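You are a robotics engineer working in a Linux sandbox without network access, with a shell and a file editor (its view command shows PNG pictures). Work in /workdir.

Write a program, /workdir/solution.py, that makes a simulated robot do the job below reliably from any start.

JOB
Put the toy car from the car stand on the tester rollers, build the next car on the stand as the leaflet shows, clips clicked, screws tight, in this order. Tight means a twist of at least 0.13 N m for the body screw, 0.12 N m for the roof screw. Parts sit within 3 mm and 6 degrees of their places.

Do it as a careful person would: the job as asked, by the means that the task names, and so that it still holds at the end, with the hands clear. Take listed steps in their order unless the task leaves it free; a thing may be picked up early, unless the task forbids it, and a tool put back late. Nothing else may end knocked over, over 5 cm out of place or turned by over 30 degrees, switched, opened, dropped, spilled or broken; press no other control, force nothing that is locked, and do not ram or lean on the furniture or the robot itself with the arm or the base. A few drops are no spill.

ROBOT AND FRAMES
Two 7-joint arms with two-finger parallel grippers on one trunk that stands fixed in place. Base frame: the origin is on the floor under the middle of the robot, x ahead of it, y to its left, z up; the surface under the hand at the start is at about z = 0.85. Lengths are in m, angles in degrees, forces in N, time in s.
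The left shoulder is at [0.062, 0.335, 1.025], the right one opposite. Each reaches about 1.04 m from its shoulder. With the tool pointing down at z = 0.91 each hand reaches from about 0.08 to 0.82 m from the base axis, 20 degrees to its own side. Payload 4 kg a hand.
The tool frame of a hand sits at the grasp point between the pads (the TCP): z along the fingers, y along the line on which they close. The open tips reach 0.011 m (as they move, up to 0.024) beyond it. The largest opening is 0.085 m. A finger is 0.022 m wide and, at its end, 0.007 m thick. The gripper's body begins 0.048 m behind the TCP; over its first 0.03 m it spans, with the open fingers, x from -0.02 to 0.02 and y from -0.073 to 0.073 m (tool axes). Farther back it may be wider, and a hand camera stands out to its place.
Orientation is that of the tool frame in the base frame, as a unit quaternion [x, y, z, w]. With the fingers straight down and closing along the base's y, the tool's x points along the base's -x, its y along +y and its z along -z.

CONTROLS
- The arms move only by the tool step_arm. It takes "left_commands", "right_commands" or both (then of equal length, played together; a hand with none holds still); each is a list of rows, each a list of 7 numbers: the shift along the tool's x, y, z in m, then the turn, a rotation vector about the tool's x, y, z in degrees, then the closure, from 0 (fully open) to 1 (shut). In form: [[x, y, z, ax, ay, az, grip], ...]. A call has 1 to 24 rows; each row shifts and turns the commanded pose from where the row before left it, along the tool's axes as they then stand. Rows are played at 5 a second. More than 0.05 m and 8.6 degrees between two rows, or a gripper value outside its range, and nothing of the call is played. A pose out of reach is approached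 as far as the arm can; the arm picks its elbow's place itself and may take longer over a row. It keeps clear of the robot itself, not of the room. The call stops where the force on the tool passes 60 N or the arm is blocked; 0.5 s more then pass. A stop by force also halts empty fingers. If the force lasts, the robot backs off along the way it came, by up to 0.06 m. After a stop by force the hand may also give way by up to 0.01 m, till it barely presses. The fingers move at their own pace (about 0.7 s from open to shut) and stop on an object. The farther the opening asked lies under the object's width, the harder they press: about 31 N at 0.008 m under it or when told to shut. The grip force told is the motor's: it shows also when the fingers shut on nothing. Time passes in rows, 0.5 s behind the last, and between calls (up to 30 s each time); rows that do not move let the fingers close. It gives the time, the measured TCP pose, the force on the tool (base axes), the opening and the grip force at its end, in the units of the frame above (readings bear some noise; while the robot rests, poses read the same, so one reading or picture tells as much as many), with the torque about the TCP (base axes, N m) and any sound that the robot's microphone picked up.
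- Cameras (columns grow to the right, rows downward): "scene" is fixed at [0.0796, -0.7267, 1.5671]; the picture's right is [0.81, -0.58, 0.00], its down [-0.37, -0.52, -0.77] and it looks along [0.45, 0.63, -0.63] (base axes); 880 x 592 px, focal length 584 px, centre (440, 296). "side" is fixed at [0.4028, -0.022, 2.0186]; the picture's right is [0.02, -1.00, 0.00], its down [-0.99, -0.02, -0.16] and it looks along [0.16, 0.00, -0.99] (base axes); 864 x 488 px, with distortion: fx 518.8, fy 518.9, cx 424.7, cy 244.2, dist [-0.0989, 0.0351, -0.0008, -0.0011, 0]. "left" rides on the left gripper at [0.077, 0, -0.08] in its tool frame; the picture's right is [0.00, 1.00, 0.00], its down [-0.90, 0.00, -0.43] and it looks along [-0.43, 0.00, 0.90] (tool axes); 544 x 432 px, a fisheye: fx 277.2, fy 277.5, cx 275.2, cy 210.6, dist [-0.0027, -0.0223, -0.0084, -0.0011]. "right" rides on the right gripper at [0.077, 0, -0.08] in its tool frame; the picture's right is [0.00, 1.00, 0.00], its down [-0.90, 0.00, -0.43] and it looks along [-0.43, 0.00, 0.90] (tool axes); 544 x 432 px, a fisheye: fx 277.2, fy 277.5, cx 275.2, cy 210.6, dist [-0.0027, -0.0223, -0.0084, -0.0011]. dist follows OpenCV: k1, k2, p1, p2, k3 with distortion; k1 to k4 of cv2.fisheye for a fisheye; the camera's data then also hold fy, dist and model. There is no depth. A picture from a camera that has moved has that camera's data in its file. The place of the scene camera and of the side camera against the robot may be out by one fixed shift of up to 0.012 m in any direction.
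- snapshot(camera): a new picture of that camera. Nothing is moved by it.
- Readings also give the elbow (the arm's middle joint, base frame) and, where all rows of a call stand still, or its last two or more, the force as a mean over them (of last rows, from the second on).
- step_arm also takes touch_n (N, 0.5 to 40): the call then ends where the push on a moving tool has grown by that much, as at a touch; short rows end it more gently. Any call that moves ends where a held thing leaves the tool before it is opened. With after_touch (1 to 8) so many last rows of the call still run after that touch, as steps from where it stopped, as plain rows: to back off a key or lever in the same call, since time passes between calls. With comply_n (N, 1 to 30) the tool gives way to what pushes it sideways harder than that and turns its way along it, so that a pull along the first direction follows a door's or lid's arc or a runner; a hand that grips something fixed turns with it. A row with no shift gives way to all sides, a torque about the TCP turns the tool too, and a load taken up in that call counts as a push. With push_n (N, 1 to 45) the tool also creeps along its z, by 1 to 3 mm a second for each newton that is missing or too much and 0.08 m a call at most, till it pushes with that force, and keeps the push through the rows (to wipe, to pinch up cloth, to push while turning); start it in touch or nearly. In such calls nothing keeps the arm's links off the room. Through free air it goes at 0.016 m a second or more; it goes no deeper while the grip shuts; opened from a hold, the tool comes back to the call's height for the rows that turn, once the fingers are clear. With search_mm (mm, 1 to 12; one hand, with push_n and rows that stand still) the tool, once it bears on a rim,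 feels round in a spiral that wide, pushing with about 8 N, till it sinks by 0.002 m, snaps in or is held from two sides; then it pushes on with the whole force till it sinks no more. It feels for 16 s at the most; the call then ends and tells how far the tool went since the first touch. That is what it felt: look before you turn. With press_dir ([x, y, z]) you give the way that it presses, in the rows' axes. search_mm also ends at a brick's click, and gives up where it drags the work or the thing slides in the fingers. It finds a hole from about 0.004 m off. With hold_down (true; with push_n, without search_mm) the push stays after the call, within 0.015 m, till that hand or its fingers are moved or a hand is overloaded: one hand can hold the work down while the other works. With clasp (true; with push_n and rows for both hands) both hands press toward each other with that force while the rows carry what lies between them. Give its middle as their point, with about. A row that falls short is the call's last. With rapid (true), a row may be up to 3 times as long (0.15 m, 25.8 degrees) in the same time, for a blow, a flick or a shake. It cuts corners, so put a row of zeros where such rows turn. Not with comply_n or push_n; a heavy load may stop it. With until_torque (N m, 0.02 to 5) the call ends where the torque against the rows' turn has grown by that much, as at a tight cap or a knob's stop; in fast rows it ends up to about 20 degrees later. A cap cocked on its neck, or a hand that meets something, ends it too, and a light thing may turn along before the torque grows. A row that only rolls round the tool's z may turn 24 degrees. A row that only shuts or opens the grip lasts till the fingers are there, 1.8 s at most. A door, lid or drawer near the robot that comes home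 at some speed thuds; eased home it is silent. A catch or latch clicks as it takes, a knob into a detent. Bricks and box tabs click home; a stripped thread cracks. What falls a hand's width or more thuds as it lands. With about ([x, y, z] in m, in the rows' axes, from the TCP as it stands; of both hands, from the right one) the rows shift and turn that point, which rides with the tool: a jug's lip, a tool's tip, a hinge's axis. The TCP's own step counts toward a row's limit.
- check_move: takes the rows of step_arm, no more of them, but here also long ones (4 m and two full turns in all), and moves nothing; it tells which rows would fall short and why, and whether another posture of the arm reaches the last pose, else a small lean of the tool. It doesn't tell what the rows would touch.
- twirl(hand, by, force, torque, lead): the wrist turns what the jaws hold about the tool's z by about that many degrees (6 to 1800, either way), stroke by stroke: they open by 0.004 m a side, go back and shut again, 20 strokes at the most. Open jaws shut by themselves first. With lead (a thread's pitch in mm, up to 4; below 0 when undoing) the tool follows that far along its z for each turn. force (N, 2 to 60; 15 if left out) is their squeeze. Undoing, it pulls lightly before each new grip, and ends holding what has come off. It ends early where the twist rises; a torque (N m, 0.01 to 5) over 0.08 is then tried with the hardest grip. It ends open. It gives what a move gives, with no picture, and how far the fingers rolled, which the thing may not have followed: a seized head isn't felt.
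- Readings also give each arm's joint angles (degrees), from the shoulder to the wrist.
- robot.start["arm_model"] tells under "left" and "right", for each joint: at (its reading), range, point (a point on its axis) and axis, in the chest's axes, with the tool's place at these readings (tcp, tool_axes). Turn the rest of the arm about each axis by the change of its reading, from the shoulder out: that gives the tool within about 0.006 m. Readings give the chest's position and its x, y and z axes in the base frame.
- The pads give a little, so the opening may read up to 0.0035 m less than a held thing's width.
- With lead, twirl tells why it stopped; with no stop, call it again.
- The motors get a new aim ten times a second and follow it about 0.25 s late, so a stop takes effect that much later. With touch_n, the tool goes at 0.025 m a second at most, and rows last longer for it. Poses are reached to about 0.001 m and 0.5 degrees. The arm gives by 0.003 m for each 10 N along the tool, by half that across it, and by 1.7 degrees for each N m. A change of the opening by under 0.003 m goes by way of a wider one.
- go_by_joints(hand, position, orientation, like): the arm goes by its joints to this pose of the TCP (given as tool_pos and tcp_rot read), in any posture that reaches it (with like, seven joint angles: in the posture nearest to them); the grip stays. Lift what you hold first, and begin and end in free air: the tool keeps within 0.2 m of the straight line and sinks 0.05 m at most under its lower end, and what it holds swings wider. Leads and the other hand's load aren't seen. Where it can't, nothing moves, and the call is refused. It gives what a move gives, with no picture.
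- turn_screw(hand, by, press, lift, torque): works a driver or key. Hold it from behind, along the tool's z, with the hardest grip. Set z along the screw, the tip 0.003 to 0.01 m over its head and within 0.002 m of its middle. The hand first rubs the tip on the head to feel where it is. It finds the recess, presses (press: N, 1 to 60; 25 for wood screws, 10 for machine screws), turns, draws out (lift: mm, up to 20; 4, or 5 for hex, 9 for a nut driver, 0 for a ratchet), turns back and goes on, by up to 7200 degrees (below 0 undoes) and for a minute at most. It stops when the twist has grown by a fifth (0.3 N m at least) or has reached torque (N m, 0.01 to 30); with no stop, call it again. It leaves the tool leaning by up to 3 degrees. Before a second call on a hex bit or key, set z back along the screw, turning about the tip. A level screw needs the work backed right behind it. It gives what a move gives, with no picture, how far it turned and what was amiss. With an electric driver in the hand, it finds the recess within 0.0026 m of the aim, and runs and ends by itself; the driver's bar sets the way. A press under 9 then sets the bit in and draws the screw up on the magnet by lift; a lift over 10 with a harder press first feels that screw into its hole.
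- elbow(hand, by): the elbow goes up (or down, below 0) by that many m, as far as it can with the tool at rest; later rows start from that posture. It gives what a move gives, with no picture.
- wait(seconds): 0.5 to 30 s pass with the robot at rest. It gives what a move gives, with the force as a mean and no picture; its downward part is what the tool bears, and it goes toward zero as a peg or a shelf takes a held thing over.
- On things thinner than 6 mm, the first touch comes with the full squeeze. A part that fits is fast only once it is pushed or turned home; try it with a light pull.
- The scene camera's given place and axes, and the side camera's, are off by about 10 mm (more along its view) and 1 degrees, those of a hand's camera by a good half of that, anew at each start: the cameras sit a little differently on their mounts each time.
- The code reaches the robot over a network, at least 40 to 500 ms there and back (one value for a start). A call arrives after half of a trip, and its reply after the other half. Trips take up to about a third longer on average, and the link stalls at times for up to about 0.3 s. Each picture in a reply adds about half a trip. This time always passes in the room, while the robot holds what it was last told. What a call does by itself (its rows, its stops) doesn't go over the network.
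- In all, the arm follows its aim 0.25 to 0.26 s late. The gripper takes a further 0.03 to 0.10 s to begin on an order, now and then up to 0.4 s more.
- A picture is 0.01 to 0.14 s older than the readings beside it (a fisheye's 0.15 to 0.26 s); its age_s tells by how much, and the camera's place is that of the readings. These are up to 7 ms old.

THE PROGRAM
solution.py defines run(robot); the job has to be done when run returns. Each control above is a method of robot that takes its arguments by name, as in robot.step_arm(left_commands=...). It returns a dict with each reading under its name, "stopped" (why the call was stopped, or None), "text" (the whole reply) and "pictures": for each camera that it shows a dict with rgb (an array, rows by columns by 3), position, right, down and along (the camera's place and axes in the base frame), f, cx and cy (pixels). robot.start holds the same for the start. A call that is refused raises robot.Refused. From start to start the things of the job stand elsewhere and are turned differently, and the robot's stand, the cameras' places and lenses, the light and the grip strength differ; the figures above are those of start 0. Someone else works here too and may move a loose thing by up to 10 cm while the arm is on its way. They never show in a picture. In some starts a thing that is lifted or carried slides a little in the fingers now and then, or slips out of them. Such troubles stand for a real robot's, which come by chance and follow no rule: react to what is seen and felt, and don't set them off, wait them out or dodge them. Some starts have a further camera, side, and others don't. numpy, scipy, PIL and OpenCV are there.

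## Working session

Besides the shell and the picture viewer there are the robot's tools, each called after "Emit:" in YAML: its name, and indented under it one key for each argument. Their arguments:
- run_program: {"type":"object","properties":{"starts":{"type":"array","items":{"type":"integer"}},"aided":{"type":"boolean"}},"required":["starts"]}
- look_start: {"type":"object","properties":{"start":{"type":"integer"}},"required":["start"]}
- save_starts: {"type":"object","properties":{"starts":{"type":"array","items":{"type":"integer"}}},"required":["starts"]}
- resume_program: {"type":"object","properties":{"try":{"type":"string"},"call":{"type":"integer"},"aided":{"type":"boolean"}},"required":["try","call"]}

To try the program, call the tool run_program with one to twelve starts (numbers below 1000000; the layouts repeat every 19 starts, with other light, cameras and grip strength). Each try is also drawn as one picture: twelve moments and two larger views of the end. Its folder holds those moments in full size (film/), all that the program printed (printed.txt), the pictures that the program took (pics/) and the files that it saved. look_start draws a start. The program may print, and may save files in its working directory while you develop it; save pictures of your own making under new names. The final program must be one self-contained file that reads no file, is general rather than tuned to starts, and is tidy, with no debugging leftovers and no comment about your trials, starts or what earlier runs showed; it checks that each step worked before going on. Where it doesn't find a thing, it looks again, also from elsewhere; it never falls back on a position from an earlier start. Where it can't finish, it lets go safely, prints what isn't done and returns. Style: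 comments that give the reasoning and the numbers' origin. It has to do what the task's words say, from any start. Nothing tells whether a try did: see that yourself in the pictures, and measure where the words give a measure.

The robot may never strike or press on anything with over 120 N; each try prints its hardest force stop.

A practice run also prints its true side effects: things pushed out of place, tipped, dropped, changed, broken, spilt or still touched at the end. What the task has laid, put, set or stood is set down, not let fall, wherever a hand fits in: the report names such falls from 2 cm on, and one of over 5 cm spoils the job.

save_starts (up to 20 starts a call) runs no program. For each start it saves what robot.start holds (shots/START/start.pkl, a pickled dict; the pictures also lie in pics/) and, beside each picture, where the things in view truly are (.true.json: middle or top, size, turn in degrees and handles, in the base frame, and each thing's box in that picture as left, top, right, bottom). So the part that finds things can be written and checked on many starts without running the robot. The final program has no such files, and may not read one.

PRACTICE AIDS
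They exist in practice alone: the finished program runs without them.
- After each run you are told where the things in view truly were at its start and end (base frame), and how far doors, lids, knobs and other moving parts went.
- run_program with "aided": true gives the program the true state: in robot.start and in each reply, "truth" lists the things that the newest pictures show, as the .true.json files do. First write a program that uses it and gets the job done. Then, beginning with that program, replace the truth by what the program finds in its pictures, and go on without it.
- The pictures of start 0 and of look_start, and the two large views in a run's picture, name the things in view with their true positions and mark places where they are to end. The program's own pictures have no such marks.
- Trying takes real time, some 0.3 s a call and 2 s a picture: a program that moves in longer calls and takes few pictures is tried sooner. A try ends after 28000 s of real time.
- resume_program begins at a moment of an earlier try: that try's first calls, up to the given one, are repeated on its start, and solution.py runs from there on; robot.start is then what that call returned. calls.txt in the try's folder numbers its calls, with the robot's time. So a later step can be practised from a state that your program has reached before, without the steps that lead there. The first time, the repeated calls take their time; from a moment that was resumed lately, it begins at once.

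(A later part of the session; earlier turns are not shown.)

```bash
cd /workdir; cat dev/src/37_finding.py dev/src/40_arm.py
```

```text
# ----------------------------------------------------------------------------
# Finding a thing: where its colour shows from all sides, how it would have to
# lie to fill that space, and whether its edges are there.
# ----------------------------------------------------------------------------

ROUND = 24  # the symmetry of a round thing: a grasp every 15 degrees is choice enough


class Kind:
    """What a thing looks like and how it may lie.

    skin: the part of it that has the colour. levels: how high over the bench
    its lowest point may be, in mm. symmetry: in how many yaws it looks the
    same. tilt: by how many degrees it may lean. rings: radii of the circles
    on its top, for things whose colour does not set them off. accent: a colour
    and a line of points, in mm, that have it. falls: the turns, as rotation
    vectors, by which it may have toppled.
    """

    def __init__(self, shape, colour, skin=None, levels=(0, 5), symmetry=1, tilt=0.1, rings=(),
                 accent=None, falls=()):
        self.shape, self.colour, self.levels, self.symmetry = shape, colour, levels, symmetry
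        self.tilt, self.rings, self.accent = tilt, rings, accent
        skin = skin or shape
        self.centre, self.cell = skin.middle, max(1.5 * MM, skin.radius / 24)
        self.skin = skin.filling(max(skin.radius / 5, 5 * MM), 1.5 * MM)
        # Points around the skin, where its colour has to end.
        reach = 6 * self.cell
        around = np.random.default_rng(0).uniform(skin.low - reach, skin.high + reach, (2000, 3))
        self.halo = around[np.abs(skin.distance(around) - 4 * self.cell) < 2 * self.cell][:400]
        self.large = shape.radius > 0.04
        self.rests = [self.resting(turn(vector)) for vector in [(0, 0, 0), *falls]]

    def resting(self, rot):
        """The pose with this orientation that has the skin over the origin and the lowest point at 0."""
        centre = rot @ self.centre
        return frame([-centre[0], -centre[1], -(self.shape.corners @ rot[2]).min()], rot)

    def turned(self, rest, step):
        """The resting pose in all yaws that look different."""
        return [frame(yaw=yaw) @ rest for yaw in np.arange(0, 360 / self.symmetry if upright(rest) else 360, step)]

    def pattern(self, pose):
        """Points that count for the colour and against it, with their weights."""
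        skin, halo = apply(pose, self.skin), apply(pose, self.halo)
        halo = halo[halo[:, 2] > skin[:, 2].mean()]  # lower ones may lie behind the thing in every view
        weights = np.repeat([1 / len(skin), -0.6 / len(halo)], [len(skin), len(halo)])
        return np.vstack([skin, halo]), weights

    def twins(self, pose):
        """All poses that look like this one."""
        if self.symmetry == ROUND and abs(pose[2, 2]) < 0.9:
            pose = pose @ frame(yaw=-np.degrees(np.arctan2(pose[2, 0], pose[2, 1])))  # x level, as in its rest
        return [pose @ frame(yaw=360 * k / self.symmetry) for k in range(self.symmetry)]


def trust(view, points, pixels):
    """A view's say about points: none where the hand hides them, more where they are near."""
    return view.read(view.clear, pixels) * 0.25 / np.linalg.norm(points - view.eye, axis=-1)


def consensus(views, colour, points):
    """How well the views agree that the points have the colour, 0 to 1."""
    total, weight = 0.0, 0.4  # so that one far view alone cannot be sure
    for view in views:
        pixels = view.project(points)
        say = trust(view, points, pixels)
        total, weight = total + say * view.read(view.likeness(colour), pixels), weight + say
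    return total / weight


def edge_field(views, area, cell, z):
    """The edges that lie on a level, as complex numbers: clearness, and twice the normal's angle."""
    coarse = 8
    few = at_height(level_grid(area, cell * coarse), z)
    size = (few.shape[1] * coarse, few.shape[0] * coarse)
    field, clutter, weight = 0.0, 0.0, 0.5
    for view in views:
        pixels = view.project(few)
        say = cv2.resize(trust(view, few, pixels).astype(np.float32) ** 2, size)
        shade = 2 * view.read(view.shade, cv2.resize(pixels, size))
        slope = (cv2.Scharr(shade, -1, 1, 0) + 1j * cv2.Scharr(shade, -1, 0, 1)) / 32 * MM / cell
        edge = say * slope ** 2 / (np.abs(slope) ** 2 + (0.4 * FAINT_EDGE) ** 2)
        field, clutter, weight = field + edge, clutter + np.abs(edge), weight + say
    return cv2.resize(few[..., :2], size), field / weight, clutter / weight


def best_views(views, point, count, others=()):
    """The nearest views that show the point."""
    showing = [view for view in views if view.sees(point, others)[0]]
    return sorted(showing, key=lambda view: np.linalg.norm(view.eye - point))[:count]


def summits(response, span, least):
    """The rows and columns of a map's peaks, the highest first."""
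    peaks = np.argwhere((response == cv2.dilate(response, np.ones((span, span)))) & (response > least))
    return [tuple(peak) for peak in peaks[np.argsort(-response[tuple(peaks.T)])]]


def colour_spots(kind, views, area, rests):
    """Places where a patch of the kind's colour and outline stands out."""
    cell = max(2 * kind.cell, 3.5 * MM)
    grid = level_grid(area, cell)
    heights = BENCH + np.linspace(*kind.levels, 3) * MM + apply(rests[0], kind.centre)[2]
    agreed = np.max([consensus(views, kind.colour, at_height(grid, z)) for z in heights], 0).astype(np.float32)
    agreed = cv2.GaussianBlur(agreed, (0, 0), 0.7)
    bins = (np.arange(-16, 18) - 0.5) * cell
    response = 0.0
    for rest in rests:
        for pose in kind.turned(rest, 15):
            points, weights = kind.pattern(pose)
            kernel = np.histogram2d(points[:, 1], points[:, 0], bins, weights=weights)[0]
            response = np.maximum(response, cv2.filter2D(agreed, -1, kernel, borderType=cv2.BORDER_CONSTANT))
    return [grid[peak] for peak in summits(response, 7, 0.1)]


def ring_poses(kind, views, area):
    """Poses of an upright round thing at which the circles on its top show."""
    cell = 1.25 * MM
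    steps = np.arange(-11, 12) * cell / MM
    around = steps + 1j * steps[:, None]
    band = sum(np.exp(-0.5 * (np.abs(around) - radius) ** 2) / radius for radius in kind.rings)
    kernel = band / band.sum() * np.exp(2j * np.angle(around))
    responses = []
    for level in kind.levels:
        grid, field, _ = edge_field(views, area, cell, BENCH + level * MM + kind.shape.high[2])
        responses.append(sum(cv2.filter2D(part(field), -1, part(kernel)) for part in (np.real, np.imag)))
    best = np.argmax(responses, 0)
    return [frame([*grid[peak], BENCH + kind.levels[best[peak]] * MM])
            for peak in summits(np.max(responses, 0), 11, 0.15)]


def attitudes(kind, views, spot, rests):
    """The poses near a spot that best fill the space of the kind's colour, best first."""
    cell, play = kind.cell, np.arange(-4, 5)
    half = cell * (np.ceil(np.linalg.norm(kind.halo - kind.centre, axis=1).max() / cell) + play[-1] + 1)
    flat = level_grid(square(spot, half), cell)
    lifts = np.arange(int(np.ceil(np.ptp(kind.levels) * MM / cell)) + 1)
    heights = np.concatenate([kind.pattern(rest)[0][:, 2] for rest in rests])
    floor, corner = BENCH + kind.levels[0] * MM, np.array([-half, -half, heights.min()])
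    space = np.array([consensus(views, kind.colour, at_height(flat, floor + corner[2] + k * cell))
                      for k in range(int(np.ptp(heights) / cell) + len(lifts) + 1)])
    shifts = np.array(list(itertools.product(play, play, lifts)))
    strides = np.array([1, space.shape[2], space.shape[1] * space.shape[2]])
    found = []
    for rest in rests:
        scores, poses = [], []
        for pose in kind.turned(rest, 5 if kind.large else 15):
            points, weights = kind.pattern(pose)
            cells = np.round((points - corner) / cell).astype(int)
            filled = space.ravel()[(shifts @ strides)[:, None] + cells @ strides] @ weights
            scores.append(filled.max())
            poses.append(shifted(pose, np.array([*spot, floor]) + cell * shifts[filled.argmax()]))
        scores = np.array(scores)
        found += [(scores[k], poses[k])
                  for k in np.flatnonzero((scores >= np.roll(scores, 1)) & (scores >= np.roll(scores, -1)))]
    found.sort(key=first, reverse=True)
    return [pose for filled, pose in found[:3 + len(rests)] if filled > max(0.15, 0.75 * found[0][0])]


def colour_match(kind, pose, views, others):
    """How well the colours at a pose suit the kind, 0 to 1."""
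    match = 1.0 if kind.rings else np.sqrt(consensus(views, kind.colour, apply(pose, kind.skin)).mean())
    if kind.accent:
        colour, points = kind.accent[0], apply(pose, np.array(kind.accent[1]) * MM)
        votes = [view.read(view.likeness(colour), view.project(points))[view.sees(points, [(kind.shape, pose), *others])]
                 for view in views]
        match *= 0.5 + 0.5 * np.concatenate([*votes, [0.5] * 5]).mean()
    return match


def refine(kind, pose, views, others=()):
    """Fit a rough pose. Returns a score from 0 to 1, for which edges and colour both count, and the pose."""
    middle = apply(pose, kind.shape.middle)
    beside = [(shape, place) for shape, place in others if flat_distance(place[:3, 3], middle) < shape.radius + 0.08]
    near = best_views(views, middle, 5, beside)
    if len(near) < 2:
        return 0.0, pose
    tilt, lift = kind.tilt if upright(pose) else 8, min(6, np.ptp(kind.levels))
    slack = (5, 5, lift + 0.05, tilt, tilt, 10)
    if kind.large:
        # Its many parallel edges trap the fit, which still gets the angles about right.
        pose, _ = fit(kind.shape, pose, near, slack, (6, 4), beside)
        pose = slide(kind.shape, pose, near, (9, 18, lift), beside)
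    pose, quality = fit(kind.shape, pose, near, slack, (4, 3, 2, 2), beside)
    # Few things lie toppled, and with so many more poses to choose from one fits by chance.
    return quality * colour_match(kind, pose, near, beside) * (1 if upright(pose) else 0.8), pose


def either_way(kind, best, views, others):
    """Try the poses that a fit confuses with the best one.

    Most things look much alike from both ends, a square one from all sides.
    A toppled one may lie askew or lean on something.
    """
    pose = best[1]
    width, length, _ = kind.shape.high - kind.shape.low
    yaws = () if kind.symmetry > 1 else (90, 180, 270) if abs(width - length) < 4 * MM else (180,)
    turns = [(0, 0, yaw) for yaw in yaws]
    if not upright(pose):
        turns += [angle * axis for angle in (-15, 15) for axis in (pose[2, :3], unit(np.cross(UP, pose[2, :3])))]
    starts = [pose @ frame(kind.centre, turn(vector)) @ frame(-kind.centre) for vector in turns]
    return max([best, *(refine(kind, start, views, others) for start in starts)], key=first)


def find(kind, views, area, others=()):
    """Things of this kind in the area, as (score, pose), best first. others are known (shape, pose)."""
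    def vacant(spot):
        return all(shape.distance(apply(inverse(pose), [[*spot, apply(pose, shape.middle)[2]]]))[0] > 3 * MM
                   for shape, pose in others)

    groups = []
    if kind.rings:
        groups += [[pose] for pose in ring_poses(kind, views, area) if vacant(pose[:2, 3])][:10]
    rests = kind.rests[1:] if kind.rings else kind.rests
    if rests:
        for spot in list(filter(vacant, colour_spots(kind, views, area, rests)))[:12 if kind.rings else 4]:
            near = best_views(views, apply(rests[0], kind.centre) + [*spot, BENCH + kind.levels[0] * MM], 5)
            groups.append(attitudes(kind, near, spot, rests) if len(near) > 1 else [])
    found = [max((refine(kind, pose, views, others) for pose in poses), key=first) for poses in groups if poses]
    found = [either_way(kind, entry, views, others) for entry in found if entry[0] > 0.6 * max(map(first, found))]
    distinct = []
    for score, pose in sorted(found, key=first, reverse=True):
        if all(flat_distance(apply(pose, kind.centre), apply(other, kind.centre)) > 12 * MM for _, other in distinct):
            distinct.append((score, pose))
    return distinct


def find_tray(views, area):
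    """The tray's pose, or None. It is grey on grey and full of things, but its long rim shows."""
    cell, rim = 2.5 * MM, Shape(marks=[TRAY_OUTLINE])
    grid, field, _ = edge_field(views, area, cell, BENCH + TRAY_RIM * MM)
    bins = (np.arange(-110, 112) - 0.5) * cell
    rough = []
    for yaw in np.arange(-12, 13):  # it lies along the bench's front
        points, tangents = (part @ turn([0, 0, yaw]).T for part in (rim.points, rim.tangents))
        kernels = [np.histogram2d(points[:, 1], points[:, 0], bins, weights=-part)[0] for part in doubled(tangents[:, :2]).T]
        response = sum(cv2.filter2D(part, -1, kernel, borderType=cv2.BORDER_CONSTANT)
                       for part, kernel in zip((field.real, field.imag), kernels))
        rough.append((response.max(), frame([*grid.reshape(-1, 2)[response.argmax()], BENCH], yaw=yaw)))
    # Its fixtures tell its ends apart.
    fits = [fit(TRAY, pose @ frame(yaw=yaw), views, (3, 3, 0.05, 0.05, 0.05, 1), (5, 3, 2))
            for _, pose in sorted(rough, key=first)[-3:] for yaw in (0, 180)]
    pose, quality = max(fits, key=lambda fitted: fitted[1])
    return pose if quality > 0.25 else None

# ----------------------------------------------------------------------------
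# Moving an arm.
# ----------------------------------------------------------------------------

FULL_OPENING = 0.085
WRIST = 0.31  # from the TCP back to the wrist's centre (arm_model)
UPPER_ARM, FOREARM = 0.421, 0.314
STRETCH = 0.722  # shoulder to wrist: 0.735 with the elbow straight, less a margin
POINTING_DOWN = np.diag([-1.0, 1.0, -1.0])
FINGER_HALF = 10.7  # half a finger's width, in mm


class Trouble(Exception):
    """A step went wrong; the caller looks again or gives up."""


def hand_pose(point, yaw, lean=0.0):
    """The tool pointing down, turned by yaw, then leaning its tips toward its camera's side."""
    return frame(point, turn([0, 0, yaw]) @ POINTING_DOWN @ turn([0, lean, 0]))


def lean_and_yaw(pose):
    """Split a tool's orientation into a lean (a level rotation vector) and a yaw."""
    axis = np.cross(-UP, pose[:3, 2])
    lean = unit(axis) * np.degrees(np.arctan2(np.linalg.norm(axis), -pose[2, 2]))
    return lean, yaw_of(turn(-lean) @ pose[:3, :3] @ POINTING_DOWN)


def viewpoint(target, distance, yaw, slant):
    """The tool pose whose camera looks at target from distance, slant degrees off the plumb."""
    tool = hand_pose((0, 0, 0), yaw, 25.5 - slant)
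    camera = tool @ CAMERA
    return shifted(tool, np.asarray(target) - distance * camera[:3, 2] - camera[:3, 3])


@functools.cache
def hand_solid(width):
    """The room that the hand takes, its fingers width mm apart.

    A finger is 6.5 mm thick at its end and twice that from 5.5 mm up. Linkage,
    wrist and camera are known less well and get some millimetres to spare.
    """
    inner, tip = width / 2, finger_reach(width * MM) / MM
    fingers = [(-FINGER_HALF, FINGER_HALF, *sorted([side * inner, side * (inner + thick)]), tip - 45, tip - back)
               for side in (-1, 1) for thick, back in ((6.5, 0), (13.3, 5.5))]
    span = min(inner + 45, 75)
    return Shape(cores=[*fingers, (-20, 20, -span, span, -80, tip - 38), (20, 105, -40, 40, -115, -55)],
                 rods=[(2, (0, 0), 50, -360, -75)])


class Arm:
    def __init__(self, robot, side):
        self.robot, self.side = robot, side
        self.sign = 1 if side == "left" else -1
        self.shoulder = np.array([0.062, 0.335 * self.sign, 1.025])
        # Beside the bench's work area, where the other hand never goes.
        self.park = hand_pose((0.3, 0.55 * self.sign, 1.15), 120 * self.sign)
        self.reply = robot.start
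        self.aim = self.tool  # the commanded pose, which rows are counted from
        self.closure = 0.0
        self.mount = None  # the camera's error, once it is calibrated
        self.load, self.hold = None, None  # the part in the fingers, and its pose in the tool frame
        self.gripped = 0.0  # the opening with the part in the fingers
        self.heard = ""
        self.refused = []  # poses that proved to be out of reach

    @property
    def tool(self):
        return frame(self.reply[self.side + "_tool_pos"],
                     Rotation.from_quat(self.reply[self.side + "_tcp_rot"]).as_matrix())

    @property
    def width(self):
        return self.reply[self.side + "_gripper_width"]

    @property
    def holding(self):
        return self.load is not None and self.width > max(2 * MM, self.gripped - 3 * MM)

    @property
    def wound(self):
        """With the upper arm upright, joints 1 and 3 can drift against each other until one is at its end."""
        wrist = apply(self.tool, -WRIST * UP)
        return abs(self.reply[self.side + "_joint angles"][0] + self.sign * self.heading(wrist)) > 70

    def call(self, control, **arguments):
        try:
            reply = getattr(self.robot, control)(**arguments)
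        except self.robot.Refused as refusal:
            raise Trouble(f"{control} was refused: {refusal}") from refusal
        self.heard += " ".join(line for line in reply["text"].splitlines() if line.startswith("heard"))
        if self.side + "_tool_pos" in reply:
            self.reply = reply
        return reply

    def heading(self, point):
        return np.degrees(np.arctan2(point[1] - self.shoulder[1], point[0] - self.shoulder[0]))

    def roll(self, pose):
        """The tool's yaw against the arm's heading, 0 to 360: the last joint's ends lie at both."""
        return (lean_and_yaw(pose)[1] - self.heading(pose[:3, 3] - WRIST * pose[:3, 2])) % 360

    def extends_to(self, pose):
        """Whether elbow and wrist allow the pose. The wrist bends by 120 degrees at the most."""
        line = pose[:3, 3] - WRIST * pose[:3, 2] - self.shoulder
        length = np.linalg.norm(line)
        if not 0.26 < length < STRETCH:
            return False
        angle = np.arccos((length ** 2 + FOREARM ** 2 - UPPER_ARM ** 2) / (2 * length * FOREARM))
        forearm = turn(unit(np.cross(UP, line)) * np.degrees(angle)) @ unit(line)
        return forearm @ pose[:3, 2] > np.cos(np.radians(112))

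    def reaches(self, pose):
        trunk_gap = np.linalg.norm(apply(pose, [(0.1, 0, -0.08), (0, 0, -WRIST)])[:, :2], axis=1).min()
        return (self.extends_to(pose) and trunk_gap > 0.18 and 20 < self.roll(pose) < 340
                and not any(np.linalg.norm((pose - bad)[:3] * [0.1, 0.1, 0.1, 1]) < 0.04 for bad in self.refused))

    def drawn_in(self, pose):
        """A high pose, moved toward the shoulder if it is too far out."""
        inward = (self.shoulder - pose[:3, 3] + WRIST * pose[:3, 2]) * [1, 1, 0]
        return next(filter(self.extends_to, (shifted(pose, inward * share) for share in np.arange(0, 0.3, 0.015))), pose)

    def path(self, poses, step):
        """Rows through the poses, eased at both ends, never rolling across the last joint's gap."""
        knots = []
        for pose in poses:
            lean, yaw = lean_and_yaw(pose)
            knots.append([*pose[:3, 3], *lean, wrap(yaw - self.roll(pose)) + self.roll(pose)])
        knots = np.array(knots)
        legs = np.diff(knots, axis=0)
        # Rows may hold 50 mm and 8.6 degrees. On a leaning hand, lean and yaw partly add up.
        lean, yaw = np.linalg.norm(legs[:, 3:6], axis=1), np.abs(legs[:, 6])
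        cost = np.maximum(np.linalg.norm(legs[:, :3], axis=1) / step, np.sqrt(lean ** 2 + yaw ** 2 + 1.2 * lean * yaw) / 8.2)
        marks = np.concatenate([[0], np.cumsum(cost + 1e-6)])
        pace = np.ones(int(np.ceil(marks[-1])))
        if step > 0.005 and marks[-1] > 1:
            pace = np.concatenate([[0.5], pace[1:], [0.5, 0.2]])
        at = np.cumsum(pace) / pace.sum() * marks[-1]
        rows = np.stack([np.interp(at, marks, column) for column in knots.T], 1)
        return [frame(row[:3], turn(row[3:6]) @ hand_pose(row[:3], row[6])[:3, :3]) for row in rows]

    def _play(self, poses, **options):
        """Play absolute poses as rows. Returns whether a touch that was asked for stopped them."""
        for start in range(0, len(poses), 24):
            chain = [self.aim, *poses[start:start + 24]]
            steps = [inverse(a) @ b for a, b in zip(chain, chain[1:])]
            rows = [[*map(float, s[:3, 3]), *map(float, turn_vector(s[:3, :3])), self.closure] for s in steps]
            reply = self.call("step_arm", **{self.side + "_commands": rows}, **options)
            self.aim = chain[-1]
            if "out of reach" in reply["text"]:
                self.aim = self.tool
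                if not self.wound:
                    self.refused.append(poses[-1])
                raise Trouble("a pose is out of reach")
            if reply["stopped"]:
                self.aim = self._stopping_place(chain)
            if self.load and not self.holding:
                raise Trouble("it slipped out of the fingers")
            if reply["stopped"] and not options:
                raise Trouble(f"the move was stopped: {reply['stopped']}")
            if reply["stopped"]:
                return True
        return False

    def _stopping_place(self, chain):
        """After a stop the commanded pose lies on the rows' line, as far along as the tool got."""
        tool = self.tool
        between = [frame(a[:3, 3] + share * (b - a)[:3, 3],
                         a[:3, :3] @ turn(share * turn_vector(a[:3, :3].T @ b[:3, :3])))
                   for a, b in zip(chain, chain[1:]) for share in np.linspace(0, 1, 11)]
        misses = [np.linalg.norm((pose - tool)[:3] * [0.1, 0.1, 0.1, 1]) for pose in between]
        return between[int(np.argmin(misses))] if min(misses) < 3 * MM else tool

    def move(self, *goals, step=0.045, rest=False):
        """Move through the goals. Pictures are up to 0.26 s old, so the hand rests before one."""
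        self._play(self.path([self.aim, *goals], step) + [goals[-1]] * (2 if rest else 0))

    def rise(self, height, rest=False):
        self.move(raised(self.aim, height), step=0.015, rest=rest)

    def unwind(self):
        """Go to the parking pose in the plain posture: elbow up, in the plane of shoulder and wrist."""
        self.move(self.drawn_in(raised(self.aim, max(0.0, self.park[2, 3] - self.aim[2, 3]))))
        plain = [-self.sign * self.heading(self.park[:3, 3]), 0, 0, 90, 0, 90, self.sign * (180 - self.roll(self.park))]
        self.call("go_by_joints", hand=self.side, position=self.park[:3, 3].tolist(), like=list(map(float, plain)),
                  orientation=Rotation.from_matrix(self.park[:3, :3]).as_quat().tolist())
        self.aim = self.tool

    def feel(self, depth, force, step=0.002):
        """Go down slowly until the push has grown by force. Returns whether it has."""
        return self._play(self.path([self.aim, raised(self.aim, -depth)], step), touch_n=force)

    def settle(self, goal, within=0.5 * MM, tries=3):
        """Reach a pose closely. The joints stick by about 1 mm; a dying wiggle frees them."""
        wiggle = [frame(goal[:3, 3] + 1.2 * MM * size, goal[:3, :3] @ turn([0.3 * size] * 3))
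                  for size in np.linspace(1, 0, 9) * (-1) ** np.arange(9)]
        for _ in range(tries):
            self._play(self.path([self.aim, goal], 0.015) + wiggle)
            tool = self.tool
            if flat_distance(tool[:3, 3], goal[:3, 3]) < within and abs(tool[2, 3] - goal[2, 3]) < 2 * within:
                return
            # Most of what is left is an offset of the commanded pose: count rows from there.
            self.aim = frame(goal[:3, 3] + 0.75 * (tool - goal)[:3, 3],
                             turn(0.75 * turn_vector(tool[:3, :3] @ goal[:3, :3].T)) @ goal[:3, :3])

    def set_opening(self, width):
        """The opening for the moves to come."""
        self.closure = float(np.clip(1 - width / FULL_OPENING, 0, 1))

    def open_to(self, width):
        self.set_opening(width)
        self._play([self.aim])

    def ratchet(self, angle, squeezed, torque):
        """Grip, roll by angle, let go and roll back, as often as fits into one call.

        Returns how far it rolled, or 0 if the twist grew by torque.
        """
        count = int(np.ceil(angle / 24))  # a row that only rolls may turn 24 degrees
        rows = [[0, 0, 0, 0, 0, roll, closure]
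                for closure, way in ((1 - squeezed / FULL_OPENING, 1), (self.closure, -1))
                for roll in (0, *[way * angle / count] * count, 0)]
        strokes = 24 // len(rows)
        if not self.call("step_arm", **{self.side + "_commands": rows * strokes}, until_torque=torque)["stopped"]:
            return angle * strokes
        self.aim = self.tool
        self._play([self.aim])
        return 0

    def look(self):
        reply = self.call("snapshot", camera=self.side)
        mount = np.eye(4) if self.mount is None else self.mount
        return View(reply["pictures"][self.side], self.tool[:3, 3], self.width, mount)
```

```bash
cd /workdir; cat dev/src/50_parts.py dev/src/60_bench.py
```

```text
# ----------------------------------------------------------------------------
# The parts: how they look, where the fingers take them and where they go.
# ----------------------------------------------------------------------------

class Grasp:
    """A way to hold a part.

    tips: the middle of the finger ends in the part's frame, in mm. yaw: 90 and
    270 close along the part's x, 0 and 180 along its y. width and opening are
    in mm. cost: how much worse it is than the best, in mm of clearance.
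    """

    def __init__(self, tips, yaw, lean, width, opening, cost=0.0, rest=np.eye(4)):
        tool = inverse(rest) @ hand_pose(np.array(tips) * MM, yaw, lean) @ frame(-UP * finger_reach(width * MM))
        self.hold = inverse(tool)
        self.width, self.opening, self.cost = width, opening, cost


def grasps(tips, yaws, width, opening, cost=0.0, leans=(0,)):
    """Grasps in several yaws and leans. A leaning finger's corner reaches lower than its middle."""
    return [Grasp(np.add(tips, (0, 0, FINGER_HALF * abs(np.sin(np.radians(lean))))), yaw, lean, width, opening,
                  cost + abs(lean) / 6) for yaw in yaws for lean in leans]


def toppled_grasps(kind, bulk):
    """Grasps on the bulk of a part that lies on its side or stands on its head.

    One that leans by 60 degrees toward the part's foot leans by 30 the other way
    once the part is stood up, and either way the hand stays clear of the bench.
    """
    found = []
    for rest in kind.rests[1:]:
        centre = apply(rest, bulk.middle) / MM
        footward = np.degrees(np.arctan2(-rest[1, 2], -rest[0, 2]))
        for heading, lean in itertools.product((footward, footward + 180), (0, 45, 60)):
            way, across = turn([0, 0, heading]).T[:2]
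            sine, cosine = np.sin(np.radians(lean)), np.cos(np.radians(lean))
            width = np.ptp(apply(rest, bulk.corners) @ across) / MM
            # The pads' lower corner goes 6 mm under the bulk's middle, and 7 mm of the part stay free.
            free = (apply(rest, kind.shape.corners) / MM - centre) @ way
            tips = centre + way * (min(7.5, free.max() - 7) if lean else 0)
            tips[2] = max(centre[2] - 6, 1.8) + FINGER_HALF * sine
            found.append(Grasp(tips, heading + 180, lean, round(width), round(width) + 10, 8 + cosine, rest))
    return found


class Thing:
    """Something on the bench; pose is None until it is found.

    area: where to search for it. room: what the hands keep out of, if that is more than its shape.
    """

    def __init__(self, name, kind, area, room=None):
        self.name, self.kind, self.shape, self.area = name, kind, kind.shape, area
        self.room = room or kind.shape
        self.pose = None
        self.fixed = False  # in its place for good


PARTS_AREA = (0.235, 0.67, -0.56, 0.45)  # the front of the bench, as far as the hands can pick from it
STAND_AREA = (0.5, 0.8, 0.0, 0.42)


class Part(Thing):
    """Something that goes to place, a pose in the frame of the thing base.

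    entry: for how many mm of its way down it can catch on something. missed:
    it has caught if it stops that many mm high. push: the force, in N, that
    seats it. clips: whether it has to click. sweep: by how many degrees to either
    side the fingers have room to turn it, if it is a screw.
    """

    def __init__(self, name, kind, ways, base, place, entry=9, missed=4.5, push=8, clips=False, sweep=0,
                 area=PARTS_AREA):
        super().__init__(name, kind, area)
        self.grasps, self.base, self.place = ways, base, offset(*place)
        self.entry, self.missed, self.push, self.clips, self.sweep = entry * MM, missed * MM, push, clips, sweep
        # By how many mm the fingers open to let go. Clipped parts stand close together, and
        # a change of under 3 mm would go by way of a wider one.
        self.leeway = 3.3 if clips else 6
        self.bumps = np.zeros((0, 3))  # where a finger may have come down on something unseen
        self.clicked = False
        self.doubted = None  # a pose at which the last look before a grasp did not show it

    @property
    def goal(self):
        return self.base.pose @ self.place

    def misplacement(self, goal):
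        """How far the part is from a pose, as a share of what the job allows: 3 mm and 6 degrees."""
        errors = [inverse(twin) @ self.pose for twin in self.kind.twins(goal)]
        spin = 360 / ROUND / 2 if self.kind.symmetry == ROUND else 0
        return min(max(np.linalg.norm(apply(error, self.shape.middle) - self.shape.middle) / (3 * MM),
                       tilt_of(error) / 6, (abs(yaw_of(error)) - spin) / 6) for error in errors)


SIDES = [(90, 0, 0), (0, 90, 0), (-90, 0, 0), (0, -90, 0)]
ACROSS, ALONG = (90, 270), (0, 180)
STAND_TOP = BENCH + 37.3 * MM


def fixtures():
    """The tester, the driver and the stand."""
    return (Thing("tester", Kind(TESTER, "teal", Shape(cores=TESTER_CORES), (0, 0)), (0.6, 1.0, -0.35, 0.2)),
            Thing("driver", Kind(DRIVER, "orange", Shape(rods=[DRIVER_CAP]), (0, 0), ROUND), (0.5, 0.85, -0.5, 0.05),
                  Shape(cores=[block(66, 66, 0, 220)])),
            Thing("stand", Kind(STAND, "grey", levels=(33, 33), symmetry=2), STAND_AREA))


def steps(tester, stand):
    """The old car, then the new one's parts in the leaflet's order."""
    # Car, body and roof are taken with the hand leaning rearward: so the right arm reaches tester and stand.
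    rearward = dict(yaws=[270], leans=(45, 52), cost=-7.5)
    old_car = Part("old car", Kind(CAR, "blue", Shape(cores=BODY_CORES[:3]), (36, 44)),
                   grasps((0, 31.5, 40.7), width=56, opening=75, **rearward),
                   tester, (0, 0, ROLLER_TOP + 11.5), entry=10, missed=8, push=3, area=STAND_AREA)
    chassis = Part("chassis", Kind(CHASSIS, "dark", levels=(0, 16), tilt=5),
                   grasps((0, 1.5, 3.5), ACROSS, 57, 74, leans=(0, 10, -10)),
                   stand, (0, 0, 0), entry=7, missed=2.3, push=5)

    def clipped(name, kind, ways):
        return Part(name, kind, ways, chassis, (*PEGS[name], DECK), clips=True)

    # Beside the motor's block the wheels leave room only for the fingers' thin ends. A deeper
    # hold is from front and rear, off the middle, where the fingers pass the chassis's post.
    motor_axle = clipped("motor axle", Kind(MOTOR_AXLE, "orange", Shape(cores=[block(36, 22, 0, 20)]), (0, 8)),
                         [*grasps((17, 0, 6), ALONG, 22, 31), *grasps((-17, 0, 6), ALONG, 22, 31),
                          *grasps((0, 0, 14.5), ACROSS, 36, 42, cost=12, leans=(0, 12, -12))])
    wheels = Shape(cores=[block(10, 26, 0, 18, x) for x in (-36, 36)])
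    front_axle = clipped("front axle", Kind(FRONT_AXLE, "black", wheels, (0, 8), symmetry=2),
                         [*grasps((0, 0, 7), [90], 30, 33, leans=(0, 12, -12)),
                          *grasps((0, 0, 12.3), [90], 30, 36, cost=8, leans=(0, 12, -12))])

    kind = Kind(HORN, "green", symmetry=2, falls=SIDES[:2])
    horn = clipped("horn", kind, [*grasps((0, 0, 6.5), [90], 30, 40, leans=(0, 12, -12)),
                                  *grasps((0, 0, 10.5), [90], 30, 40, cost=9),
                                  *grasps((0, 0, 10.5), [0], 12, 22, cost=10), *toppled_grasps(kind, HORN)])
    kind = Kind(BALLAST, "grey", levels=(0, 4), symmetry=ROUND, rings=(9.5, 5.5),
                accent=("dark", circle(2, (0, 0), 2, 16.1)[::4]), falls=SIDES[:1])
    ballast = Part("ballast ring", kind, [*grasps((0, 2, 5), [90], 18, 30),
                                          *grasps((0, 0, 10), [90], 18, 30, cost=5), *toppled_grasps(kind, BALLAST)],
                   chassis, (0, FRONT_POST, DECK), entry=23, missed=12)
    kind = Kind(SEAT, "tan", falls=SIDES)
    ways = [*grasps((0, 7.5, 22), ALONG, 5, 16, leans=(0, 12, -12)), *grasps((0, 0, 10), ACROSS, 19, 30, cost=6),
            *toppled_grasps(kind, SEAT)]
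    seats = [clipped(name, kind, ways) for name in ("left seat", "right seat")]
    slab = Shape(cores=[block(44, 9, 0, 35)])
    kind = Kind(DASHBOARD, "brown", slab, accent=("dark", circle(1, (12, 27.5), 3, 8.6)[::4]), falls=SIDES)
    dashboard = clipped("dashboard", kind, [*grasps((0, 0, 18), ACROSS, 44, 54, leans=(0, 12, -12)),
                                            *grasps((-7, 0, 25), ALONG, 9, 20, cost=6), *toppled_grasps(kind, slab)])

    body = Part("body", Kind(BODY, "blue", levels=(0, 8)),
                [*grasps((0, 20.4, 39.5), width=52, opening=66, **rearward),
                 *grasps((0, 15.9, 42), ACROSS, 52, 66, cost=3)],
                chassis, (0, 0, BODY_FOOT), entry=30, missed=3)
    roof = Part("roof", Kind(ROOF, "red", levels=(0, 18)),
                [*grasps((0, 5, -6), width=56, opening=70, **rearward),
                 *grasps((0, 7.8, -2.9), [270], 56, 70, cost=-3, leans=(45, 52)),
                 *grasps((0, 0, 1.5), ACROSS, 56, 70, cost=3)],
                body, ROOF_PLACE, entry=7, missed=2.3, clips=True)

    def screw(name, kind, base, y, top, sweep):
        ways = [*grasps((0, 0, 17), [90], 15, 28, leans=(0, 12, -12)), *grasps((0, 0, 21), [90], 15, 28, cost=6),
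                *toppled_grasps(kind, Shape(rods=[SCREW_HEAD]))]
        return Part(name, kind, ways, base, (0, y, top - SHANK + THREAD), entry=13, missed=8.5, push=4, sweep=sweep)

    head = dict(skin=Shape(rods=[SCREW_HEAD]), levels=(0, 4), symmetry=ROUND, falls=[SIDES[0], (180, 0, 0)])
    yellow = Kind(SCREW, "yellow", **head)
    white = Kind(SCREW, "grey", rings=(7.5,), accent=("white", circle(2, (0, 0), 4, 28.1)[::4]), **head)
    # The cabin, 22 mm behind the front screw and 27 mm before the rear one, limits the fingers' sweep.
    return [old_car, chassis, motor_axle, front_axle, horn, ballast, *seats, dashboard, body,
            screw("front body screw", yellow, body, FRONT_POST, BOSS_TOP, 28),
            screw("rear body screw", yellow, body, REAR_POST, BOSS_TOP, 45),
            roof, screw("roof screw", white, roof, ROOF_HOLE, 7, 72)]

# ----------------------------------------------------------------------------
# Knowing what is where, and moving the hands among it.
# ----------------------------------------------------------------------------

# Each view: the point looked at (x, y), its distance, the hand's roll and the camera's slant.
# They cover the parts' area from all sides, which the calibration needs too.
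SURVEY = {"left": [(0.42, 0.26, 0.28, 45, 0), (0.52, 0.20, 0.26, 95, 30), (0.62, 0.20, 0.26, 120, 5),
                   (0.62, 0.24, 0.27, 205, 25), (0.44, 0.17, 0.23, 200, 30), (0.35, 0.10, 0.26, 255, 15),
                   (0.47, 0.02, 0.22, 305, 0), (0.44, -0.08, 0.28, 230, 35), (0.49, 0.07, 0.2, 150, 5),
                   (0.36, -0.03, 0.25, 70, 35)],
          "right": [(0.40, -0.40, 0.26, 45, 0), (0.46, -0.36, 0.27, 95, 30), (0.38, -0.30, 0.22, 150, 10),
                    (0.38, -0.24, 0.27, 200, 30), (0.34, -0.16, 0.25, 255, 15), (0.44, -0.16, 0.22, 305, 5),
                    (0.38, -0.12, 0.25, 70, 35), (0.42, -0.2, 0.2, 150, 5), (0.46, -0.02, 0.28, 200, 35)]}
# Views of tester and driver, from above the driver's top.
FAR_VIEWS = [hand_pose((x, y, 1.13), 180, 45) for x, y in ((0.66, 0.0), (0.56, -0.16), (0.55, -0.31))]

LOWEST_WAY = BENCH + 0.07  # bins and loose things that are not tracked stand up to 55 mm high
LIKELY, SURE = 0.2, 0.33  # scores: worth a close look, and good enough to grasp


class Bench:
    def __init__(self, robot):
        self.left, self.right = self.arms = Arm(robot, "left"), Arm(robot, "right")
        self.tester, self.driver, self.stand = fixtures()
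        self.parts = steps(self.tester, self.stand)
        self.things = [self.tester, self.driver, *self.parts]
        self.tray = None  # its pose
        self.overview = []  # the views of the last survey
        self.surveys = 0
        self.footing = None  # a polygon that is surely over the bench

    def known(self, *but):
        return [(thing.shape, thing.pose) for thing in self.things if thing.pose is not None and thing not in but]

    def obstacles(self, *but):
        solids = [(TRAY, self.tray), *((thing.room, thing.pose) for thing in self.things if thing not in but)]
        return np.vstack([np.zeros((0, 3)), *(apply(pose, shape.crust) for shape, pose in solids if pose is not None)])

    def route(self, arm, goal):
        """The way to a pose, no higher than needed to pass over everything."""
        solids = [(hand_solid(85), np.eye(4)), (hand_solid(10), np.eye(4))]
        solids += [(arm.load.shape, arm.hold)] if arm.load else []
        points = self.obstacles(arm.load)
        for level in np.arange(LOWEST_WAY, BENCH + 0.3, 0.02):
            way = [arm.drawn_in(raised(pose, max(0.0, level - min(shape.lowest(pose @ at) for shape, at in solids))))
                   for pose in (arm.aim, goal)]
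            if all(shape.gap(pose @ at, points) > 0.02 for pose in arm.path(way, 0.03) for shape, at in solids):
                break
        return [*way, goal]

    def travel(self, arm, goal, rest=False):
        """Go to a pose, with the other hand out of the way."""
        for other in self.arms:
            if other is not arm and goal is not arm.park and flat_distance(other.aim[:3, 3], other.park[:3, 3]) > 0.05:
                self.travel(other, other.park)
        for again in (False, True):
            if arm.wound and (again or not arm.load):
                arm.unwind()
            try:
                return arm.move(*self.route(arm, goal), step=0.035 if arm.load else 0.045, rest=rest)
            except Trouble:
                if again or not arm.wound or (arm.load and not arm.holding):
                    raise

    def look_from(self, arm, pose):
        self.travel(arm, pose, rest=True)
        return arm.look()

    def survey(self):
        """Look over the whole bench, each time from other sides, and find all that is not yet in its place."""
        twist = (0, 12, -12)[self.surveys % 3]
        self.surveys += 1
        self.overview = []
        for arm in self.arms:
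            arm.set_opening(FULL_OPENING)
            views = [self.look_from(arm, viewpoint((x, y, BENCH + 0.01), distance,
                                                   arm.heading((x, y)) + arm.sign * roll + twist, slant))
                     for x, y, distance, roll, slant in SURVEY[arm.side]]
            if arm is self.right:
                views += [self.look_from(arm, pose) for pose in FAR_VIEWS]
            if arm.mount is None:
                mount, pairs = calibrate(views)
                if pairs < 60:
                    raise Trouble(f"the {arm.side} camera could not be calibrated")
                arm.mount = mount
            for view in views:
                view.mount(arm.mount)
            self.overview += views
        self.take_stock()

    def take_stock(self):
        loose = [thing for thing in self.things if not thing.fixed]
        for thing in loose:
            thing.pose = None
        # Coloured things first: grey and dark ones are easier to tell once those are ruled out.
        for thing in sorted(loose, key=lambda thing: thing.kind.colour in ("dark", "black", "grey")):
            found = find(thing.kind, self.overview, thing.area, self.known())
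            if found and (found[0][0] > LIKELY or thing is self.driver):
                thing.pose = found[0][1]
        self.tester.fixed, self.driver.fixed = self.tester.pose is not None, self.driver.pose is not None
        self.note_stand()
        if self.tray is None:
            self.tray = find_tray(self.overview, PARTS_AREA)
        if self.footing is None:
            spots = [part.pose[:2, 3] for part in self.parts if part.pose is not None]
            self.footing = cv2.convexHull(np.float32(spots)) if len(spots) > 2 else None

    def note_stand(self):
        """The stand is grey on white and hidden under the old car, whose pose is the surer sign of it."""
        car = self.parts[0]
        if car.fixed and self.stand.pose is None:
            found = find(self.stand.kind, self.overview, self.stand.area, self.known())
            if found and found[0][0] > LIKELY:
                # Its front is the end toward the robot.
                self.stand.pose = max(self.stand.kind.twins(found[0][1]), key=lambda pose: pose[0, 1])
        elif car.pose is not None and abs(car.pose[2, 3] - STAND_TOP - BODY_FOOT * MM) < 4 * MM:
            if self.stand.pose is None or flat_distance(self.stand.pose[:3, 3], car.pose[:3, 3]) < 3 * MM:
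                self.stand.pose = levelled(car.pose, STAND_TOP)

    def looks_at(self, target, yaws, distance, slants):
        """Views of a point from about these yaws, by the first hand that can take them all."""
        points, hand = self.obstacles(), hand_solid(60)

        def nearest(arm, yaw):
            options = sorted(itertools.product(slants, (0, 30, -30, 60, -60)),
                             key=lambda option: slants.index(option[0]) + abs(option[1]) / 40)
            poses = (viewpoint(target, distance, yaw + aside, slant) for slant, aside in options)
            poses = (raised(pose, max(0.0, LOWEST_WAY - 0.01 - hand.lowest(pose))) for pose in poses)
            return next((pose for pose in poses if arm.reaches(pose) and hand.gap(pose, points) > 0.012), None)

        # The left hand fits most parts, so it looks wherever it could also pick.
        arms = self.arms if self.left.extends_to(hand_pose(target + 0.06 * UP, 0)) else self.arms[::-1]
        plans = [(arm, [pose for pose in (nearest(arm, yaw) for yaw in yaws) if pose is not None]) for arm in arms]
        arm, poses = max(plans, key=lambda plan: len(plan[1]))
        arm.set_opening(0.06)
        poses.sort(key=arm.roll)
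        if poses and abs(arm.roll(poses[-1]) - arm.roll(arm.aim)) < abs(arm.roll(poses[0]) - arm.roll(arm.aim)):
            poses.reverse()
        return [self.look_from(arm, pose) for pose in poses]

    def study(self, part, pose):
        """Two close views from opposite sides of a rough pose. Returns the score, the pose and the views."""
        kind, others = part.kind, self.known(part)
        distance = 0.15 + 0.4 * kind.shape.radius
        views = self.looks_at(apply(pose, kind.shape.middle), yaw_of(pose) + np.array([60, 240]), distance, (40, 25, 10))
        best = refine(kind, pose, views, others)
        if len(views) > 1 and not kind.large:
            # From afar a small part can be taken for the same part turned or toppled.
            anew = find(kind, views, square(apply(pose, kind.centre), 0.03), others)
            best = max([either_way(kind, best, views, others), *anew], key=first)
        return *best, views

    def guesses(self, part):
        """Where a part may be: where it was, near there (it may be moved by 10 cm), then anywhere."""
        if part.pose is not None:
            last = part.pose
            yield last
            views = self.looks_at(np.array([*last[:2, 3], BENCH]), (60, 180, 300), 0.3, (15, 0, 30))
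            found = find(part.kind, views, square(last[:2, 3], 0.16), self.known(part)) if len(views) > 1 else []
            yield from [pose for score, pose in found[:2] if score > LIKELY]
        self.survey()
        yield from [pose for score, pose in find(part.kind, self.overview, part.area, self.known(part))[:3]
                    if score > LIKELY]

    def locate(self, part):
        """Make sure of a part's pose. Returns the close views of it and its score in them."""
        for guess in self.guesses(part):
            score, pose, views = self.study(part, guess)
            if score > SURE:
                part.pose = pose
                self.note_stand()
                return views, score
        raise Trouble("it was not found")

    def free_spots(self, part):
        """Bare places on bench or tray with room for a part and the fingers, the best first."""
        if self.footing is None:
            return []
        cell, reach = 2.5 * MM, part.shape.radius + 0.02
        grid, _, clutter = edge_field(self.overview, PARTS_AREA, cell, BENCH + 2 * MM)
        bare = consensus(self.overview, "bare", at_height(grid, BENCH + 2 * MM))
        mess = cv2.blur(np.float32(clutter + np.maximum(0.7 - bare, 0)), (int(2 * reach / cell),) * 2)
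        points = self.obstacles(part)[:, :2]
        spots = []
        for k in np.argsort(mess[::4, ::4], axis=None):
            spot = grid[::4, ::4].reshape(-1, 2)[k]
            if (cv2.pointPolygonTest(self.footing, tuple(map(float, spot)), True) > 0.02
                    and all(flat_distance(spot, other) > 0.05 for other in spots)
                    and np.linalg.norm(points - spot, axis=1).min() > reach):
                spots.append(spot)
                if len(spots) == 12:
                    break
        return spots
```

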